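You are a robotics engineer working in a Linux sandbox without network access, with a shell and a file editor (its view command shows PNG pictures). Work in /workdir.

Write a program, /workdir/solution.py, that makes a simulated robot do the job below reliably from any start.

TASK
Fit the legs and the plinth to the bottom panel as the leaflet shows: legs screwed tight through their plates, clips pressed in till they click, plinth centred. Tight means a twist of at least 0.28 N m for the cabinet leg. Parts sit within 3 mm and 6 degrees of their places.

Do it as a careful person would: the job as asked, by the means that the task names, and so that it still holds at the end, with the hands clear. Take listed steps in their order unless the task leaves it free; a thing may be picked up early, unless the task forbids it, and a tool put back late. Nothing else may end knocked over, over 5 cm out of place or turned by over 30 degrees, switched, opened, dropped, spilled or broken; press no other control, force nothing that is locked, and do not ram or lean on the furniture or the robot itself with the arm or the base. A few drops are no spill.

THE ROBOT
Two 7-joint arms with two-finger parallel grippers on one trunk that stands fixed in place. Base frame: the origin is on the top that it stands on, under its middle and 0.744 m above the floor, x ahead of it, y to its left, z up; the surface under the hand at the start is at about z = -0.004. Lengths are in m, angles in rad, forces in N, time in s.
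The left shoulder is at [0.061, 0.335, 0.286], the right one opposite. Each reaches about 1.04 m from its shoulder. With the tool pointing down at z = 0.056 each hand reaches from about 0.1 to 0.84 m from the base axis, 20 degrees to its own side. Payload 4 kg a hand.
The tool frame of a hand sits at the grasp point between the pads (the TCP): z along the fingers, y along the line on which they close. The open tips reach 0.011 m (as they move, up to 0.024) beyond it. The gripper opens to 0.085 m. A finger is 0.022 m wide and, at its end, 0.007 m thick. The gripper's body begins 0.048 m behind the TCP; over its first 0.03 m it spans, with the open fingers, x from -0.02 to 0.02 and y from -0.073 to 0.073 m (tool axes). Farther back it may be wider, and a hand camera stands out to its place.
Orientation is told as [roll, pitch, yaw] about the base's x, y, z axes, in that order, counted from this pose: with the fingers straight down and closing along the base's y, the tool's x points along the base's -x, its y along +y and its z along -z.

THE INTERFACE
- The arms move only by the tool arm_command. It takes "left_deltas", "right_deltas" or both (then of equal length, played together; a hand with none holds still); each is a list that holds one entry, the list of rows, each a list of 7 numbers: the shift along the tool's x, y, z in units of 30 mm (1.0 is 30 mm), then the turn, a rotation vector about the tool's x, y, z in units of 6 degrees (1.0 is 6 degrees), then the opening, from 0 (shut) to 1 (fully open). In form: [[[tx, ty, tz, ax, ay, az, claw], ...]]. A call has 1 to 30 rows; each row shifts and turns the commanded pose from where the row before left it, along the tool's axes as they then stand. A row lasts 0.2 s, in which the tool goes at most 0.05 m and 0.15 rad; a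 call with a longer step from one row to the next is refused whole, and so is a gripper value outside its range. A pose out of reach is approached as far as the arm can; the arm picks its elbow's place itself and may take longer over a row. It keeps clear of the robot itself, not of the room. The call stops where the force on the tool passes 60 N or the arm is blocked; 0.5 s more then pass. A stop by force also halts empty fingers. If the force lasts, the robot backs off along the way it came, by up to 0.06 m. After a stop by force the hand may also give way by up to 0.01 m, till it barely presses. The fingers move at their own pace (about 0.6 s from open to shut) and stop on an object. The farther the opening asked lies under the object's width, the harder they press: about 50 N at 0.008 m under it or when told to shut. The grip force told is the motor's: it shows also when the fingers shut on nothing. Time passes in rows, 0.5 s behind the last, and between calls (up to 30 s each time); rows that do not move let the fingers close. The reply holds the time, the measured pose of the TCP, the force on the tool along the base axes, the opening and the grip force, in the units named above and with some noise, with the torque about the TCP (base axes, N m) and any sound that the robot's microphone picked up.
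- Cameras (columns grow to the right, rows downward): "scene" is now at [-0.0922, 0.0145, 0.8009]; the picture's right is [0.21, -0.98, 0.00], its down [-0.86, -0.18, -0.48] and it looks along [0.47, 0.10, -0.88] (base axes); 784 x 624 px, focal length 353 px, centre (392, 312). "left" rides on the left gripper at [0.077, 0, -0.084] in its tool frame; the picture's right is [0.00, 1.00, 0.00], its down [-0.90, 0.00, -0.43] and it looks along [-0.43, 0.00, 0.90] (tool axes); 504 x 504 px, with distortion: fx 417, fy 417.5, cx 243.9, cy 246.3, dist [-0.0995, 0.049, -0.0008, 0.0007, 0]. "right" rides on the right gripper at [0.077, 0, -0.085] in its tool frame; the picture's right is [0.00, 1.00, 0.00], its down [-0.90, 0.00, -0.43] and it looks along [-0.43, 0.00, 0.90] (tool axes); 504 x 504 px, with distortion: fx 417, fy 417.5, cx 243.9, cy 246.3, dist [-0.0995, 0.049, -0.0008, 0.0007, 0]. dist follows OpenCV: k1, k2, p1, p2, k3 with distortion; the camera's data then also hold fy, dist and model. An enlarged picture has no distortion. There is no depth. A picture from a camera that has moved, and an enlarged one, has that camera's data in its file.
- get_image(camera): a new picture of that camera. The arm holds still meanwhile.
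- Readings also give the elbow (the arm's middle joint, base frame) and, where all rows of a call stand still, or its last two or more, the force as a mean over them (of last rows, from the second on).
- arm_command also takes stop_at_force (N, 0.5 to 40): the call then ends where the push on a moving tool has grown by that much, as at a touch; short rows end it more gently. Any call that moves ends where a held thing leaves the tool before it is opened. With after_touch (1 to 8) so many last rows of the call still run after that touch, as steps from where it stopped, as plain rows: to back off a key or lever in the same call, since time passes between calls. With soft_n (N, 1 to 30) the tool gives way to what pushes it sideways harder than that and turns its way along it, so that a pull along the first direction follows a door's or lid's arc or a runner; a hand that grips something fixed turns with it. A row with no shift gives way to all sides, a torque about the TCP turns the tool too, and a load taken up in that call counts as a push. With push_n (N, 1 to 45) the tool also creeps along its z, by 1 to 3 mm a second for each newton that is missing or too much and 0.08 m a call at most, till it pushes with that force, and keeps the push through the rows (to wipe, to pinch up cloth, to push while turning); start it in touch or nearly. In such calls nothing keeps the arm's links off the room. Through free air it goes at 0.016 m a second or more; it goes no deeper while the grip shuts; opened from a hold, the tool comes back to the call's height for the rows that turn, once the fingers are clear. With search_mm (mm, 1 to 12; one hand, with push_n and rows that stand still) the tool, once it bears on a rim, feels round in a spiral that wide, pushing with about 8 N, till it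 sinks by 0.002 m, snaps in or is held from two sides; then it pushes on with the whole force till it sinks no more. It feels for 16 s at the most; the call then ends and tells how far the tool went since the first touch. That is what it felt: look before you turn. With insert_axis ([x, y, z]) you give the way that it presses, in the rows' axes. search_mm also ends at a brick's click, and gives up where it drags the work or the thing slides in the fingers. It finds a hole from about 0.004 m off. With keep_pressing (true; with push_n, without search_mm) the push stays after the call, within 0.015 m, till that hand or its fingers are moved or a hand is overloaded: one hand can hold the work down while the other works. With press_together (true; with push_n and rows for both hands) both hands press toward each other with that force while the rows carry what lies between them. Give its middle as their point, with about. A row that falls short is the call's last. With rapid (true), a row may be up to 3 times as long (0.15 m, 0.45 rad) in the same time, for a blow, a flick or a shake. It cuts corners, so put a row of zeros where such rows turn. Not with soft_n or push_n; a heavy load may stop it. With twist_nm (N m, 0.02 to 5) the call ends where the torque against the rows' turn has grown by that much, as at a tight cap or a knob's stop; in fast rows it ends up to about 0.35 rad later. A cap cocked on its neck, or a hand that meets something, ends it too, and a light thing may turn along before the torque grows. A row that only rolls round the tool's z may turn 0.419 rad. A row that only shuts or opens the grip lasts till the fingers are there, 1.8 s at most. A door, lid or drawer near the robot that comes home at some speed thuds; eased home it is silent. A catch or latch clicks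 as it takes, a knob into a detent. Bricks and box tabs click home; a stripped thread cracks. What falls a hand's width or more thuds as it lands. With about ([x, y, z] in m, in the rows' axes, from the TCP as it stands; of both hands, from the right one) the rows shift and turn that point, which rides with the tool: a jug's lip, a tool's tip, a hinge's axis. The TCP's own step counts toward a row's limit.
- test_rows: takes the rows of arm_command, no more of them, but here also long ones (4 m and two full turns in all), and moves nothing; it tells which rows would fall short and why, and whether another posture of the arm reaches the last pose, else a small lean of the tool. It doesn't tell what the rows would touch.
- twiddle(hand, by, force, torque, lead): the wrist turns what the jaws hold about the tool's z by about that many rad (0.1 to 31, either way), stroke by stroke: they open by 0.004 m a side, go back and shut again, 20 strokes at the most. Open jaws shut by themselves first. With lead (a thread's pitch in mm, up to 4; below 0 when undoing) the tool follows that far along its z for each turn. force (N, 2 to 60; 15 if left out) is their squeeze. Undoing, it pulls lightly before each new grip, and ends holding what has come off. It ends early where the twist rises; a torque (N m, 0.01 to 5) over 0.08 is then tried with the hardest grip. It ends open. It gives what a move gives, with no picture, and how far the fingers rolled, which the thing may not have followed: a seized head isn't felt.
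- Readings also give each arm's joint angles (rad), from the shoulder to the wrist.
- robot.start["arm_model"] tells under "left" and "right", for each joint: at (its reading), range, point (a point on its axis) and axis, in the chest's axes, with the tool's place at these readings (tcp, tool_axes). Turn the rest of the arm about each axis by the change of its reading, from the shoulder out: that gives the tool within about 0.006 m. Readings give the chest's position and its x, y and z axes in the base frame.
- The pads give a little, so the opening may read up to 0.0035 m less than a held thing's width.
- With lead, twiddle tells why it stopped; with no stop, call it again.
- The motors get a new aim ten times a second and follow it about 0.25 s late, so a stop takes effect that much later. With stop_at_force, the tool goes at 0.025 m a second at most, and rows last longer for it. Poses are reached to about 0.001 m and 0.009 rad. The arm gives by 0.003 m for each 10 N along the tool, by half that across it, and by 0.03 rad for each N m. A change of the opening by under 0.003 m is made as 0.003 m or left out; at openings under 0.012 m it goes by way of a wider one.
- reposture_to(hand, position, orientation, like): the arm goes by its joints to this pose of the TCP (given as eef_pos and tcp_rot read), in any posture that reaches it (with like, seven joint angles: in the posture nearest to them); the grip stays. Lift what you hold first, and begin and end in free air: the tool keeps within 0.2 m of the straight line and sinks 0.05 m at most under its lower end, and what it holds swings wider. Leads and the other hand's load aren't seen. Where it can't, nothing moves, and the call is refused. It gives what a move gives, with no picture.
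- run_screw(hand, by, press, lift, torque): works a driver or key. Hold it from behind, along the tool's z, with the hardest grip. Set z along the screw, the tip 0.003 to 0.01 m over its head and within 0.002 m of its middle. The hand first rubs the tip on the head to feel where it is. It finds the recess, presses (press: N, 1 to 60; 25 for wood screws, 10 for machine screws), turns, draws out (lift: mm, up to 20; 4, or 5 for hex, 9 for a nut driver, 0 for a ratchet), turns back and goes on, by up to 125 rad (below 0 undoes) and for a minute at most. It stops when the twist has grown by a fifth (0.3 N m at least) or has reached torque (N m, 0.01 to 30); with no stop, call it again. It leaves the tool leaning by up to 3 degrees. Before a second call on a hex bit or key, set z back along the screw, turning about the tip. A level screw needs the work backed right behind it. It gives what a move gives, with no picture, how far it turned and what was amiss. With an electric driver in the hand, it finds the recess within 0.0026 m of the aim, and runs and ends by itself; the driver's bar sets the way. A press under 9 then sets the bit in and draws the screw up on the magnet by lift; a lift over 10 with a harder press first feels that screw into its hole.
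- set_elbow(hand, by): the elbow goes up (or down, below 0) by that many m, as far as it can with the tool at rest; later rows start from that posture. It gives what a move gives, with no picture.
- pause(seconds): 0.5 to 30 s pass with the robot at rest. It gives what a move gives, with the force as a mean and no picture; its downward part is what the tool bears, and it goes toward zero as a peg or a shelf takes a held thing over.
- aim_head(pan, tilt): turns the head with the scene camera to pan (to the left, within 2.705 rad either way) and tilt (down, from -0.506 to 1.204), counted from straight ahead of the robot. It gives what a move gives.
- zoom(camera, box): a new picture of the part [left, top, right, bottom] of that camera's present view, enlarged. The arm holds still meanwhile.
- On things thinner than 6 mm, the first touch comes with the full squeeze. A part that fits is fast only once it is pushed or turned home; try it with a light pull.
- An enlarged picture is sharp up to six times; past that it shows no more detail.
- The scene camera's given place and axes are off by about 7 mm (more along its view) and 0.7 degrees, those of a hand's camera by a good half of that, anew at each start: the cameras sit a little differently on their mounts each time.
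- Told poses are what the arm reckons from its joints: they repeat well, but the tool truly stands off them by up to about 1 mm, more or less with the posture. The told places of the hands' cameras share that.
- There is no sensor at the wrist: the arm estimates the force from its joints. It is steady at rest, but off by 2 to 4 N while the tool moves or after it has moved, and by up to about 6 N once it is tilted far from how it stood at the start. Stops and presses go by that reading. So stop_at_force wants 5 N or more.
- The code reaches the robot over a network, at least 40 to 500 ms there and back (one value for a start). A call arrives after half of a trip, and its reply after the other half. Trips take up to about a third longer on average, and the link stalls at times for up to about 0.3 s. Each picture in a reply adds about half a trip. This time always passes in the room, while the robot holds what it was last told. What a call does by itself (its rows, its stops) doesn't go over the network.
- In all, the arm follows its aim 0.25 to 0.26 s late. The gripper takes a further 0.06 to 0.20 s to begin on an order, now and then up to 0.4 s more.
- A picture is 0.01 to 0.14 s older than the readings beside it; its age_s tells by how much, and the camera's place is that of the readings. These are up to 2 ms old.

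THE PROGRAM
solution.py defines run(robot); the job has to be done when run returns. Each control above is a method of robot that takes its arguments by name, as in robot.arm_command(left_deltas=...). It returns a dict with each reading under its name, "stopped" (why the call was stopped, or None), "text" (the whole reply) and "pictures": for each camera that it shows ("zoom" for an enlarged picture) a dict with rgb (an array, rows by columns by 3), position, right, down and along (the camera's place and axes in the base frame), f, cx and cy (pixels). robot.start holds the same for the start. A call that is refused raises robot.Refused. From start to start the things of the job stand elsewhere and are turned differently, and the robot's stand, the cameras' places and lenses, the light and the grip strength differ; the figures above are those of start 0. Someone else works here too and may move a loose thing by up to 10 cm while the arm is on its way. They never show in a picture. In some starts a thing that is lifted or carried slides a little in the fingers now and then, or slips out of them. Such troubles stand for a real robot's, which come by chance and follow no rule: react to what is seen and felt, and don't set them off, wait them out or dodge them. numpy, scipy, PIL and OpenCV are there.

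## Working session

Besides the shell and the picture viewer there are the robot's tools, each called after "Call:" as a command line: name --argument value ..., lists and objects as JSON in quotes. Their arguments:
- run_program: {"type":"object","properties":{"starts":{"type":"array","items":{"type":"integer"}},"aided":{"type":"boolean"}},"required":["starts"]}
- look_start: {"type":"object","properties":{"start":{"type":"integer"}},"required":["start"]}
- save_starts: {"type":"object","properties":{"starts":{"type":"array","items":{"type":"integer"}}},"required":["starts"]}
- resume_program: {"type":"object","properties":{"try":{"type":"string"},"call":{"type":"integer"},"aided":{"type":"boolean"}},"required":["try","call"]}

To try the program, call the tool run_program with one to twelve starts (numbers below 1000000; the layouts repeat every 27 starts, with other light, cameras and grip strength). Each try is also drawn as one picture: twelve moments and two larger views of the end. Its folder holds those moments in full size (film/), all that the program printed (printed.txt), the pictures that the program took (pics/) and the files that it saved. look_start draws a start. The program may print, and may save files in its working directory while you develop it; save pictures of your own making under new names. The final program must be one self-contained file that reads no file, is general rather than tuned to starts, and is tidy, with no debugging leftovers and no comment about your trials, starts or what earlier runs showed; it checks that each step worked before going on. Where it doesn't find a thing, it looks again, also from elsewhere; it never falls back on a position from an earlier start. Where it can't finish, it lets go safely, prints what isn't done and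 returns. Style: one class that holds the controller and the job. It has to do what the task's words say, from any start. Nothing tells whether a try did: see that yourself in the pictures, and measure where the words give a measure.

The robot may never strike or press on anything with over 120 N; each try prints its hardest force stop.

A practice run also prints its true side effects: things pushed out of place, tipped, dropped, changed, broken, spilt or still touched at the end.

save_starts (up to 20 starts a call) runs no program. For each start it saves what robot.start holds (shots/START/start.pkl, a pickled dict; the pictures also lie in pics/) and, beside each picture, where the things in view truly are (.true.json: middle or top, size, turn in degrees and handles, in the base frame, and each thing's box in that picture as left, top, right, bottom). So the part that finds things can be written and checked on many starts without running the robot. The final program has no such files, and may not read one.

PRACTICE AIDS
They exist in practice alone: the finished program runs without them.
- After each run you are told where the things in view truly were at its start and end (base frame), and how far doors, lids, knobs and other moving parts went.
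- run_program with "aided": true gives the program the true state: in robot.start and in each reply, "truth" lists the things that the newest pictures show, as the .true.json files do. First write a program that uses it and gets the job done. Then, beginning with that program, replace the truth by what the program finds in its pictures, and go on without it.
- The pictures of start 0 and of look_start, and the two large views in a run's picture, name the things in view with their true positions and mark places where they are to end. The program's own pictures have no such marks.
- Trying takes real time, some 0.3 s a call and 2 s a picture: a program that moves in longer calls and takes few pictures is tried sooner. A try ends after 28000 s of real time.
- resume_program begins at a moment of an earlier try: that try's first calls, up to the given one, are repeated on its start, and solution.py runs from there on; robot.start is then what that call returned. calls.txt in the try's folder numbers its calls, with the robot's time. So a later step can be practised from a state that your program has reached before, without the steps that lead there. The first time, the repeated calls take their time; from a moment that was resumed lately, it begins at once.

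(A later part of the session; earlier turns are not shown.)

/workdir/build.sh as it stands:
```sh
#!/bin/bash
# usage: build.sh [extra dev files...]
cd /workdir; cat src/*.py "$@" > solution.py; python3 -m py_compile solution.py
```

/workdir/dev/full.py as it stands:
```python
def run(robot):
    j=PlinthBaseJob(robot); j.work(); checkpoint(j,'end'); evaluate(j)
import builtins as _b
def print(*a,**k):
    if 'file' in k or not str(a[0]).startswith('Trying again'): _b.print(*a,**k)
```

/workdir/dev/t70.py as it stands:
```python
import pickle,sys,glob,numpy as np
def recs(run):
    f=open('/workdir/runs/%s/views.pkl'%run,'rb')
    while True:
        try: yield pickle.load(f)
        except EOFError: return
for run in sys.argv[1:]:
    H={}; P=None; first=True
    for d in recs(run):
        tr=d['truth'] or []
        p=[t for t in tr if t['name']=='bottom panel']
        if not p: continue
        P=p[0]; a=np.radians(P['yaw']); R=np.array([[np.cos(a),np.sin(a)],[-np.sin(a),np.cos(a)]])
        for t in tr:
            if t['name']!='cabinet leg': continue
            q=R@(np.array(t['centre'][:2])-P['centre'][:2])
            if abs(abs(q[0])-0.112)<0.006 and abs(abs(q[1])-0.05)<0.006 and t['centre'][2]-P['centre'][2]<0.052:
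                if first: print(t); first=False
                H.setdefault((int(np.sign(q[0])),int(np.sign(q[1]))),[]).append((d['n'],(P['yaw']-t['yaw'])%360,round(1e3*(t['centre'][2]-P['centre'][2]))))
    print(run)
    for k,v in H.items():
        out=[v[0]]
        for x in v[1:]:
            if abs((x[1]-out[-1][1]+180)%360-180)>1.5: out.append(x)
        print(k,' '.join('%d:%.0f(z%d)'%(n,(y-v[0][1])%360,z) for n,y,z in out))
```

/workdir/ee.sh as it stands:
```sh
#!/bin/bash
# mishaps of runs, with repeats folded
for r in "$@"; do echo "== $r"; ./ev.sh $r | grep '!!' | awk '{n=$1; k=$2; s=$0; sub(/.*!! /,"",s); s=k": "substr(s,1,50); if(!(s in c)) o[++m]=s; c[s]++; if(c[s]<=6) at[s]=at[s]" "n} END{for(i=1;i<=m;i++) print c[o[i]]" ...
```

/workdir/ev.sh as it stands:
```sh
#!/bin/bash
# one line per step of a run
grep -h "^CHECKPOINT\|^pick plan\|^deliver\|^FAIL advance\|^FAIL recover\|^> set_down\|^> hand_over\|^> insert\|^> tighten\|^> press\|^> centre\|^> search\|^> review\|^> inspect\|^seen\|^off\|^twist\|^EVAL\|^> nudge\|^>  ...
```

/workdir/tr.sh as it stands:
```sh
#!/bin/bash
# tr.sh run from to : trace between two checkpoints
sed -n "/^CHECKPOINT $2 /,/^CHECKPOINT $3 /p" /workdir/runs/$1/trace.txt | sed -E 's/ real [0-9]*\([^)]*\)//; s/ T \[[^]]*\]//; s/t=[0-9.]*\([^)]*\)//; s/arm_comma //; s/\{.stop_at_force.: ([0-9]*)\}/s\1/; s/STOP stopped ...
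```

```bash
cd /workdir && ./build.sh dev/trace.py dev/full.py; cp -r src tmp/src_044
```

```text
(no output)
```

Call:
run_program --starts '[90,82,84,87,89,91,106]' --aided true

```text
start 90: the program ran to its end; ended at 1641 s after 993 calls; force stops 0; side effects: none; picture: runs/044_start90/film.png
truly, at the start (base frame, m): bottom panel middle [0.298, -0.099, 0.007], turned 90.0 degrees; leg plate middle [0.459, 0.153, 0.013], turned 176.0 degrees; leg plate middle [0.41, 0.342, 0.013], turned -176.0 degrees; leg plate middle [0.06, 0.194, 0.013], turned 49.0 degrees; leg plate middle [0.565, 0.168, 0.013], turned 55.0 degrees; plinth board middle [0.448, -0.049, 0.043], turned -89.0 degrees; cabinet leg middle [0.269, -0.528, 0.016], turned 168.0 degrees; cabinet leg middle [0.441, -0.437, 0.016], turned 65.0 degrees; cabinet leg middle [0.42, -0.353, 0.016], turned 179.0 degrees; plinth clip middle [0.144, 0.062, 0.008], turned -172.0 degrees; plinth clip middle [0.113, -0.114, 0.008], turned -103.0 degrees; plinth rest middle [0.448, -0.049, 0.012], turned -89.0 degrees; bush plate middle [0.331, -0.724, 0.005], turned -87.0 degrees; jig fence middle [0.419, -0.774, 0.006], turned -87.0 degrees; leaflet middle [0.602, -0.353, 0.131], turned -87.0 degrees; leg holder middle [0.278, -0.384, 0.019], turned -91.0 degrees
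truly, at the end (base frame, m): bottom panel middle [0.304, -0.093, 0.007], turned 84.0 degrees; leg plate middle [0.367, 0.023, 0.021], turned 84.0 degrees; leg plate middle [0.341, -0.219, 0.021], turned -96.0 degrees; leg plate middle [0.267, 0.034, 0.021], turned 84.0 degrees; leg plate middle [0.242, -0.209, 0.021], turned -96.0 degrees; plinth board middle [0.392, -0.1, 0.057], turned -96.0 degrees; cabinet leg middle [0.366, 0.013, 0.051], turned 134.0 degrees; cabinet leg middle [0.243, -0.199, 0.051], turned 163.0 degrees; cabinet leg middle [0.342, -0.209, 0.051], turned 87.0 degrees; cabinet leg middle [0.266, 0.024, 0.051], turned -158.0 degrees; plinth clip middle [0.397, -0.052, 0.023], turned 84.0 degrees; plinth clip middle [0.387, -0.152, 0.023], turned 84.0 degrees; plinth rest middle [0.448, -0.049, 0.012], turned -89.0 degrees; leg holder middle [0.278, -0.384, 0.019], turned -91.0 degrees; plate holder middle [0.295, 0.201, 0.006], turned -87.0 degrees
All parts are fitted.
EVAL  plate xy0.9 z0 leg xy0.6 z0 clip xy0.7 z0 plinth xy2.3 z0

start 82: the program ran to its end; ended at 1420 s after 791 calls; force stops 0; side effects: none; picture: runs/044_start82/film.png
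truly, at the start (base frame, m): bottom panel middle [0.354, 0.289, 0.002], turned -104.0 degrees; leg plate middle [0.221, 0.697, 0.008], turned 117.0 degrees; leg plate middle [0.648, 0.384, 0.008], turned 178.0 degrees; leg plate middle [0.528, 0.679, 0.009], turned 129.0 degrees; leg plate middle [0.635, 0.503, 0.008], turned 7.0 degrees; plinth board middle [0.514, 0.29, 0.038], turned -104.0 degrees; cabinet leg middle [0.086, 0.09, 0.01], turned 132.0 degrees; cabinet leg middle [0.426, -0.111, 0.01], turned -21.0 degrees; cabinet leg middle [0.338, -0.187, 0.01], turned 27.0 degrees; cabinet leg middle [0.131, -0.076, 0.01], turned -56.0 degrees; plinth clip middle [0.301, 0.573, 0.003], turned -102.0 degrees; plate holder middle [0.441, 0.577, 0.001], turned -104.0 degrees; leg holder middle [0.356, 0.002, 0.014], turned -85.0 degrees; leaflet middle [0.6, 0.025, 0.126], turned -104.0 degrees; plinth rest middle [0.514, 0.29, 0.007], turned -104.0 degrees
truly, at the end (base frame, m): bottom panel middle [0.356, 0.293, 0.002], turned -113.0 degrees; leg plate middle [0.263, 0.2, 0.015], turned -113.0 degrees; leg plate middle [0.357, 0.425, 0.015], turned 67.0 degrees; leg plate middle [0.355, 0.161, 0.015], turned -113.0 degrees; leg plate middle [0.449, 0.386, 0.015], turned 67.0 degrees; plinth board middle [0.276, 0.328, 0.052], turned -113.0 degrees; cabinet leg middle [0.353, 0.416, 0.045], turned -168.0 degrees; cabinet leg middle [0.446, 0.377, 0.045], turned -45.0 degrees; cabinet leg middle [0.359, 0.17, 0.045], turned 18.0 degrees; cabinet leg middle [0.267, 0.209, 0.045], turned -15.0 degrees; plinth clip middle [0.256, 0.281, 0.018], turned 67.0 degrees; plinth clip middle [0.294, 0.373, 0.018], turned -113.0 degrees; plinth rest middle [0.514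, 0.29, 0.007], turned -104.0 degrees; plate holder middle [0.441, 0.577, 0.001], turned -104.0 degrees; leg holder middle [0.356, 0.002, 0.014], turned -85.0 degrees; leaflet middle [0.6, 0.025, 0.126], turned -104.0 degrees
All parts are fitted.
EVAL  plate xy0.9 z1 leg xy0.9 z1 clip xy0.7 z0 plinth xy1.2 z0

start 84: the program ran to its end; ended at 1487 s after 900 calls; force stops 0; side effects: none; picture: runs/044_start84/film.png
truly, at the start (base frame, m): bottom panel middle [0.32, 0.004, 0.002], turned -88.0 degrees; leg plate middle [0.563, 0.269, 0.008], turned 96.0 degrees; leg plate middle [0.549, 0.052, 0.008], turned -51.0 degrees; leg plate middle [0.472, 0.466, 0.008], turned 80.0 degrees; plinth board middle [0.455, 0.051, 0.038], turned -87.0 degrees; cabinet leg middle [0.167, -0.285, 0.011], turned 163.0 degrees; cabinet leg middle [0.319, -0.473, 0.011], turned -8.0 degrees; cabinet leg middle [0.431, -0.245, 0.011], turned -12.0 degrees; cabinet leg middle [0.474, -0.385, 0.011], turned 3.0 degrees; plinth clip middle [0.164, 0.219, 0.003], turned -121.0 degrees; plinth clip middle [0.066, 0.067, 0.003], turned 100.0 degrees; leaflet middle [0.612, -0.258, 0.126], turned -88.0 degrees; leg holder middle [0.317, -0.286, 0.014], turned -98.0 degrees; plinth rest middle [0.455, 0.051, 0.007], turned -87.0 degrees; plate holder middle [0.309, 0.302, 0.001], turned -88.0 degrees
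truly, at the end (base frame, m): bottom panel middle [0.318, 0.007, 0.002], turned -94.0 degrees; leg plate middle [0.375, 0.126, 0.016], turned 86.0 degrees; leg plate middle [0.36, -0.118, 0.016], turned -94.0 degrees; leg plate middle [0.275, 0.131, 0.016], turned 86.0 degrees; leg plate middle [0.26, -0.111, 0.016], turned -94.0 degrees; plinth board middle [0.23, 0.013, 0.052], turned -94.0 degrees; cabinet leg middle [0.261, -0.101, 0.046], turned 83.0 degrees; cabinet leg middle [0.361, -0.108, 0.046], turned -134.0 degrees; cabinet leg middle [0.375, 0.116, 0.046], turned -66.0 degrees; cabinet leg middle [0.275, 0.122, 0.046], turned 15.0 degrees; plinth clip middle [0.227, -0.037, 0.018], turned 86.0 degrees; plinth clip middle [0.233, 0.063, 0.018], turned 86.0 degrees; plinth rest middle [0.454, 0.051, 0.007], turned -87.0 degrees; plate holder middle [0.309, 0.302, 0.001], turned -88.0 degrees; leg holder middle [0.317, -0.286, 0.014], turned -98.0 degrees; bush plate middle [0.326, -0.623, 0.0], turned -88.0 degrees
All parts are fitted.
EVAL  plate xy1.9 z0 leg xy1.0 z0 clip xy0.7 z0 plinth xy0.3 z0

start 87: the program ran to its end; ended at 1524 s after 861 calls; force stops 0; side effects: none; picture: runs/044_start87/film.png
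truly, at the start (base frame, m): bottom panel middle [0.302, 0.328, 0.003], turned -101.0 degrees; leg plate middle [0.525, 0.707, 0.009], turned 122.0 degrees; leg plate middle [0.177, 0.741, 0.009], turned 96.0 degrees; leg plate middle [0.309, 0.754, 0.012], turned 65.0 degrees; plinth board middle [0.489, 0.367, 0.039], turned -96.0 degrees; cabinet leg middle [0.451, 0.047, 0.012], turned -86.0 degrees; cabinet leg middle [0.282, -0.1, 0.012], turned 109.0 degrees; cabinet leg middle [0.463, -0.047, 0.012], turned -66.0 degrees; cabinet leg middle [0.153, 0.107, 0.012], turned 168.0 degrees; plinth clip middle [0.214, 0.564, 0.005], turned 99.0 degrees; plinth clip middle [0.609, 0.47, 0.005], turned -46.0 degrees; leg holder middle [0.311, 0.026, 0.015], turned -93.0 degrees; leaflet middle [0.61, 0.041, 0.128], turned -93.0 degrees; plate holder middle [0.356, 0.625, 0.002], turned -93.0 degrees; plinth rest middle [0.489, 0.367, 0.008], turned -96.0 degrees; bush plate middle [0.294, -0.298, 0.001], turned -93.0 degrees
truly, at the end (base frame, m): bottom panel middle [0.298, 0.322, 0.003], turned -109.0 degrees; leg plate middle [0.211, 0.223, 0.017], turned -109.0 degrees; leg plate middle [0.291, 0.453, 0.017], turned 72.0 degrees; leg plate middle [0.385, 0.42, 0.017], turned 71.0 degrees; leg plate middle [0.305, 0.191, 0.017], turned -109.0 degrees; plinth board middle [0.215, 0.351, 0.054], turned -109.0 degrees; cabinet leg middle [0.382, 0.411, 0.047], turned -83.0 degrees; cabinet leg middle [0.287, 0.444, 0.047], turned -136.0 degrees; cabinet leg middle [0.214, 0.232, 0.047], turned -6.0 degrees; cabinet leg middle [0.308, 0.2, 0.047], turned 61.0 degrees; plinth clip middle [0.231, 0.398, 0.02], turned 71.0 degrees; plinth clip middle [0.198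, 0.303, 0.02], turned -109.0 degrees; plinth rest middle [0.489, 0.367, 0.008], turned -96.0 degrees; leg holder middle [0.311, 0.026, 0.015], turned -93.0 degrees; plate holder middle [0.356, 0.625, 0.002], turned -93.0 degrees
All parts are fitted.
EVAL  plate xy0.7 z0 leg xy0.8 z0 clip xy0.6 z1 plinth xy0.4 z1

start 89: the program ran to its end; ended at 1392 s after 818 calls; force stops 0; side effects: none; picture: runs/044_start89/film.png
truly, at the start (base frame, m): bottom panel middle [0.344, -0.172, 0.007], turned -77.0 degrees; leg plate middle [0.53, 0.233, 0.013], turned 30.0 degrees; leg plate middle [0.075, 0.112, 0.013], turned 128.0 degrees; leg plate middle [0.274, 0.204, 0.019], turned -79.0 degrees; leg plate middle [0.249, 0.32, 0.013], turned 73.0 degrees; plinth board middle [0.467, -0.08, 0.043], turned -79.0 degrees; cabinet leg middle [0.533, -0.136, 0.016], turned -162.0 degrees; cabinet leg middle [0.539, -0.439, 0.016], turned 176.0 degrees; cabinet leg middle [0.312, -0.463, 0.016], turned -126.0 degrees; plinth clip middle [0.069, -0.109, 0.009], turned -57.0 degrees; plinth clip middle [0.445, 0.175, 0.009], turned -179.0 degrees; leaflet middle [0.673, -0.355, 0.132], turned -79.0 degrees; leg holder middle [0.399, -0.427, 0.019], turned -76.0 degrees; plinth rest middle [0.467, -0.08, 0.012], turned -79.0 degrees; plate holder middle [0.284, 0.149, 0.006], turned -79.0 degrees; bush plate middle [0.449, -0.761, 0.005], turned -79.0 degrees
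truly, at the end (base frame, m): bottom panel middle [0.342, -0.166, 0.007], turned -86.0 degrees; leg plate middle [0.3, -0.291, 0.021], turned -86.0 degrees; leg plate middle [0.283, -0.047, 0.021], turned 94.0 degrees; leg plate middle [0.399, -0.284, 0.021], turned -87.0 degrees; leg plate middle [0.384, -0.041, 0.021], turned 94.0 degrees; plinth board middle [0.254, -0.171, 0.057], turned -86.0 degrees; cabinet leg middle [0.384, -0.051, 0.051], turned -153.0 degrees; cabinet leg middle [0.399, -0.274, 0.051], turned 72.0 degrees; cabinet leg middle [0.285, -0.057, 0.051], turned 153.0 degrees; cabinet leg middle [0.299, -0.281, 0.051], turned 105.0 degrees; plinth clip middle [0.251, -0.121, 0.024], turned 94.0 degrees; plinth clip middle [0.257, -0.221, 0.024], turned -86.0 degrees; plinth rest middle [0.468, -0.08, 0.012], turned -79.0 degrees; leg holder middle [0.399, -0.427, 0.019], turned -76.0 degrees; leaflet middle [0.673, -0.355, 0.132], turned -79.0 degrees; plate holder middle [0.284, 0.149, 0.006], turned -79.0 degrees
All parts are fitted.
EVAL  plate xy1.4 z0 leg xy1.0 z0 clip xy1.3 z1 plinth xy1.2 z0

start 91: the program ran to its end; ended at 1843 s after 1027 calls; force stops 5, the hardest at 103 N; side effects: none; picture: runs/044_start91/film.png
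truly, at the start (base frame, m): bottom panel middle [0.303, 0.019, -0.001], turned -76.0 degrees; leg plate middle [0.493, 0.365, 0.005], turned 131.0 degrees; leg plate middle [0.224, 0.502, 0.005], turned -18.0 degrees; leg plate middle [0.088, 0.22, 0.005], turned -52.0 degrees; plinth board middle [0.43, 0.133, 0.035], turned -76.0 degrees; cabinet leg middle [0.204, -0.115, 0.012], turned 48.0 degrees; cabinet leg middle [0.37, -0.409, 0.008], turned 74.0 degrees; cabinet leg middle [0.197, -0.261, 0.008], turned -153.0 degrees; cabinet leg middle [0.445, -0.146, 0.008], turned -149.0 degrees; plinth clip middle [0.394, 0.486, 0.001], turned 100.0 degrees; plinth clip middle [0.08, 0.049, 0.001], turned 91.0 degrees; leaflet middle [0.644, -0.184, 0.124], turned -79.0 degrees; plinth rest middle [0.43, 0.133, 0.004], turned -76.0 degrees; leg holder middle [0.357, -0.264, 0.011], turned 103.0 degrees; plate holder middle [0.239, 0.324, -0.002], turned -77.0 degrees
truly, at the end (base frame, m): bottom panel middle [0.305, 0.024, -0.001], turned -83.0 degrees; leg plate middle [0.339, 0.151, 0.013], turned 97.0 degrees; leg plate middle [0.269, -0.103, 0.013], turned -82.0 degrees; leg plate middle [0.24, 0.139, 0.013], turned 97.0 degrees; leg plate middle [0.369, -0.09, 0.013], turned -83.0 degrees; plinth board middle [0.217, 0.014, 0.049], turned -83.0 degrees; cabinet leg middle [0.241, 0.129, 0.043], turned -35.0 degrees; cabinet leg middle [0.341, 0.141, 0.043], turned 152.0 degrees; cabinet leg middle [0.268, -0.093, 0.043], turned 98.0 degrees; cabinet leg middle [0.368, -0.081, 0.043], turned 96.0 degrees; plinth clip middle [0.211, 0.063, 0.016], turned 97.0 degrees; plinth clip middle [0.223, -0.036, 0.016], turned 97.0 degrees; plinth rest middle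 [0.429, 0.132, 0.004], turned -75.0 degrees; plate holder middle [0.239, 0.324, -0.002], turned -77.0 degrees; leg holder middle [0.357, -0.264, 0.011], turned 103.0 degrees
All parts are fitted.
EVAL  plate xy1.2 z0 leg xy1.1 z0 clip xy0.8 z1 plinth xy1.0 z0

start 106: the program ran to its end; ended at 1529 s after 941 calls; force stops 0; side effects: none; picture: runs/044_start106/film.png
truly, at the start (base frame, m): bottom panel middle [0.374, 0.17, 0.005], turned -100.0 degrees; leg plate middle [0.573, 0.493, 0.013], turned -23.0 degrees; leg plate middle [0.203, 0.397, 0.011], turned 56.0 degrees; leg plate middle [0.613, 0.572, 0.011], turned 175.0 degrees; leg plate middle [0.355, 0.634, 0.011], turned -119.0 degrees; plinth board middle [0.521, 0.079, 0.041], turned -99.0 degrees; cabinet leg middle [0.21, 0.194, 0.014], turned -136.0 degrees; cabinet leg middle [0.368, -0.187, 0.014], turned 126.0 degrees; cabinet leg middle [0.143, 0.055, 0.014], turned 170.0 degrees; cabinet leg middle [0.123, -0.201, 0.014], turned -107.0 degrees; plinth clip middle [0.605, 0.335, 0.006], turned 135.0 degrees; plinth clip middle [0.249, 0.522, 0.006], turned -86.0 degrees; plate holder middle [0.426, 0.45, 0.004], turned -99.0 degrees; plinth rest middle [0.521, 0.079, 0.01], turned -99.0 degrees; leg holder middle [0.225, -0.134, 0.017], turned -117.0 degrees; leaflet middle [0.614, -0.158, 0.129], turned -99.0 degrees
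truly, at the end (base frame, m): bottom panel middle [0.37, 0.173, 0.005], turned -106.0 degrees; leg plate middle [0.385, 0.042, 0.019], turned -106.0 degrees; leg plate middle [0.355, 0.303, 0.019], turned 74.0 degrees; leg plate middle [0.289, 0.069, 0.019], turned -106.0 degrees; leg plate middle [0.451, 0.276, 0.019], turned 75.0 degrees; plinth board middle [0.285, 0.196, 0.055], turned -105.0 degrees; cabinet leg middle [0.448, 0.267, 0.049], turned -131.0 degrees; cabinet leg middle [0.388, 0.051, 0.049], turned 170.0 degrees; cabinet leg middle [0.352, 0.294, 0.049], turned -148.0 degrees; cabinet leg middle [0.292, 0.078, 0.049], turned -61.0 degrees; plinth clip middle [0.272, 0.148, 0.021], turned -105.0 degrees; plinth clip middle [0.299, 0.244, 0.021], turned -105.0 degrees; plinth rest middle [0.521, 0.079, 0.01], turned -99.0 degrees; plate holder middle [0.426, 0.45, 0.004], turned -99.0 degrees; leg holder middle [0.225, -0.134, 0.017], turned -117.0 degrees
All parts are fitted.
EVAL  plate xy1.1 z0 leg xy1.5 z0 clip xy1.3 z0 plinth xy1.3 z0
```

```bash
cd /workdir; ./ee.sh $(ls runs | grep ^044); python3 dev/t70.py $(ls runs | grep ^044) | grep -v "^{" | sed -E 's/^\([^)]*\).* ([0-9]*):([0-9]*)\(z[0-9]*\)$/\2/' | paste -sd' '; ./ev.sh 044_start91 | grep -B2 -A1 '!!' | cut -c1-150 | head -30; grep -h "force limit\|60 N\|force on the tool pass" runs/044_start91/trace.txt | grep -v ^FAIL | sed -E 's/ real [0-9]*\([^)]*\)//; s/\{.stopped.*//' | cut -c1-330; ./tr.sh 044_start90 $(./ev.sh 044_start90 | grep "plinth insert" | tail -1 | cut -d' ' -f1) 99999 110 | grep "^ends\|^review\|^panel\|^CHECK\|^off"
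```

```text
== 044_start106
== 044_start82
== 044_start84
== 044_start87
== 044_start89
1x leg: stopped in row 4 (right hand): the held thing left @ 295
1x leg: the leg is not where it was @ 313
== 044_start90
1x plate: stopped (right hand): the held thing left the tool @ 141
1x plate: the plate is not where it was @ 145
== 044_start91
3x clip: stopped (left hand): the force on the tool passed  @ 792 799 802
1x clip: reposture_to was refused: it found no way there; n @ 805
1x clip: stopped (left hand): the held thing left the tool; @ 807
1x clip: the clip is not where it was @ 810
044_start106 26 41 24 29 044_start82 26 25 24 24 044_start84 26 25 23 25 044_start87 25 24 29 23 044_start89 26 24 23 26 044_start90 23 26 24 23 044_start91 28 28 28 24
769 clip [inf 6 None] set_down
777 clip @0.386,0.485 0.79/1.28 pick l 0.6/5.9
792 clip [inf 6 6] hand_over !! stopped (left hand): the force on the tool passed its lim
799 clip [inf 7 None] set_down !! stopped (left hand): the force on the tool passed its lim
802 clip [inf 25 10] hand_over !! stopped (left hand): the force on the tool passed its lim
805 clip [inf 9 10] hand_over !! reposture_to was refused: it found no way there; nothing 
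807 clip [inf 10 10] hand_over !! stopped (left hand): the held thing left the tool; the co
810 clip @0.439,0.3 0.14/0.14 !! the clip is not where it was
827 clip @0.44,-0.411 0.70/1.14 pick r 4.9/8.0
   #796 t=1484.4(+1.1) reposture l p [0.3895, 0.1351, 0.1969] F [6.2, -35.8, -9.8] T [2.26, -0.2, 1.5] w 0.0339 76.0 dq 0.53 off 0.47 q [ 0.1   0.07 -0.43  2.5  -0.11 -0.08  0.75] STOP stopped (left hand): the force on the tool passed its limit at 103 N (the readings are from after the stop); the commanded pose is now the measur
   #801 t=1494.0(+5.7) reposture l p [0.421, 0.2325, 0.2221] F [0.9, -4.5, -0.2] T [0.19, -0.06, 0.17] w 0.0339 76.3 dq 0.39 off 0.34 q [-0.04 -0.04 -0.3   2.52 -0.17 -0.04  0.78] STOP stopped (left hand): the force on the tool passed its limit at 73 N (the readings are from after the stop); the commanded pose is now the measure
   #802 t=1495.1(+1.1) arm_comma l p [0.4231, 0.2591, 0.23] F [3.1, -22.3, -3.5] T [1.56, -0.24, 1.33] w 0.0339 75.6  STOP stopped in row 1 (left hand): the force on the tool passed its limit at 81 N (the readings are from after the stop); the commanded pose is now the measured one 
   #804 t=1498.9(+3.8) reposture l p [0.4361, 0.2636, 0.2284] F [-0.2, 4.9, 1.5] T [-0.53, 0.03, -0.3] w 0.0339 75.3 dq 1.02 off 1.02 q [-0.12 -0.04 -0.29  2.48 -0.12  0.01  0.74] STOP stopped (left hand): the force on the tool passed its limit at 75 N (the readings are from after the stop); the commanded pose is now the measure
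   #805 t=1499.8(+0.9) arm_comma l p [0.4342, 0.2803, 0.2281] F [-4.2, -7.0, -5.4] T [0.58, -0.85, 0.43] w 0.0339 75.9  STOP stopped in row 1 (left hand): the force on the tool passed its limit at 87 N (the readings are from after the stop); the commanded pose is now the measured one 
CHECKPOINT 899 plinth
panel p=(0.0 -0.6 0.5) r=(0.0 -0.0 0.0) 0.71
off p=(-1.9 -0.1 -2.1) r=(-0.0 0.6 0.1)
CHECKPOINT 917 plinth
panel p=(0.1 -0.3 0.5) r=(-0.0 0.0 -0.0) 0.74
review plinth p=(0.0 0.5 -0.0) r=(-0.0 -0.0 -0.1) 0.50
ends p=(-1.6 0.5 -0.0) r=(-0.0 -0.0 -0.1) 0.70
CHECKPOINT 924 plinth
CHECKPOINT 940 plinth
panel p=(0.1 -0.6 0.4) r=(-0.0 0.0 0.0) 0.80
review plinth p=(0.0 -0.4 -0.0) r=(0.0 -0.0 0.0) 0.59
ends p=(-1.8 -0.4 -0.0) r=(0.0 -0.0 0.0) 0.76
CHECKPOINT 947 plinth
CHECKPOINT 963 plinth
panel p=(0.5 -0.4 -0.3) r=(-0.0 0.0 0.1) 0.83
review plinth p=(0.0 0.2 -0.0) r=(0.0 -0.0 -0.0) 0.61
ends p=(-2.1 0.2 -0.0) r=(0.0 -0.0 -0.0) 0.74
CHECKPOINT 970 plinth
CHECKPOINT 986 plinth
panel p=(-0.4 -0.1 -0.0) r=(-0.0 0.0 -0.2) 0.78
review plinth p=(-0.0 0.0 -0.0) r=(0.0 -0.0 0.0) 0.56
ends p=(-1.5 0.0 -0.0) r=(0.0 -0.0 0.0) 0.72
CHECKPOINT 993 plinth
CHECKPOINT 993 end
```

```bash
cd /workdir && ls && wc -l src/*.py && cat build.sh && cat tr.sh && cat ev.sh && cat ee.sh
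```

```text
__pycache__
build.sh
dev
ee.sh
ev.sh
ins.sh
pics
runs
shots
solution.py
src
start0
tmp
tools_montage.py
tr.sh
    73 src/a_geom.py
   127 src/b_shapes.py
   170 src/c_vision.py
   172 src/d_room.py
   108 src/e_arm.py
   303 src/f_find.py
   103 src/g_grasps.py
   436 src/m_robot.py
   883 src/n_job.py
  2375 total
#!/bin/bash
# usage: build.sh [extra dev files...]
cd /workdir; cat src/*.py "$@" > solution.py; python3 -m py_compile solution.py
#!/bin/bash
# tr.sh run from to : trace between two checkpoints
sed -n "/^CHECKPOINT $2 /,/^CHECKPOINT $3 /p" /workdir/runs/$1/trace.txt | sed -E 's/ real [0-9]*\([^)]*\)//; s/ T \[[^]]*\]//; s/t=[0-9.]*\([^)]*\)//; s/arm_comma //; s/\{.stop_at_force.: ([0-9]*)\}/s\1/; s/STOP stopped[^:]*: (the force on the tool changed by as much as was asked)?/STOP /; s/; the comm.*//; s/ pics.*//; s/^ *//; s/, / /g' | cut -c1-${4:-130} | grep -v "^> \|reposture l p\|reposture r p"
#!/bin/bash
# one line per step of a run
grep -h "^CHECKPOINT\|^pick plan\|^deliver\|^FAIL advance\|^FAIL recover\|^> set_down\|^> hand_over\|^> insert\|^> tighten\|^> press\|^> centre\|^> search\|^> review\|^> inspect\|^seen\|^off\|^twist\|^EVAL\|^> nudge\|^> shift" $(ls -d /workdir/runs/$1 | head -1)/trace.txt | sed -E "s/^> inspect \('([a-z]*)', array\(\[ *([-0-9.]*) *, *([-0-9.]*).*/@\2,\3/; s/^seen [a-z]* p=\([^)]*\) r=\([^)]*\) ([0-9.]*) ([-0-9.]*).*/\1\/\2/; s/^pick plan (.)[a-z]* ([0-9.]*) of ([0-9.]*).*/pick \1 \2\/\3/; s/^deliver ([0-9inf]*)[.0-9]* ([0-9inf]*)[.0-9]* ([0-9None]*).*/[\1 \2 \3]/; s/^off p=\(([^)]*)\).*/(\1)/; s/^twist ([0-9.]* [a-z]* [0-9.]*).*/\1/; s/^> ([a-z_]*).*/\1/; s/^FAIL [a-z]* /!! /; s/^CHECKPOINT ([0-9]*) (.*)/#\1 \2/" | cut -c1-60 | paste -sd' ' | sed 's/ #/\n/g'
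#!/bin/bash
# mishaps of runs, with repeats folded
for r in "$@"; do echo "== $r"; ./ev.sh $r | grep '!!' | awk '{n=$1; k=$2; s=$0; sub(/.*!! /,"",s); s=k": "substr(s,1,50); if(!(s in c)) o[++m]=s; c[s]++; if(c[s]<=6) at[s]=at[s]" "n} END{for(i=1;i<=m;i++) print c[o[i]]"x",o[i],"@"at[o[i]]}'; done
```

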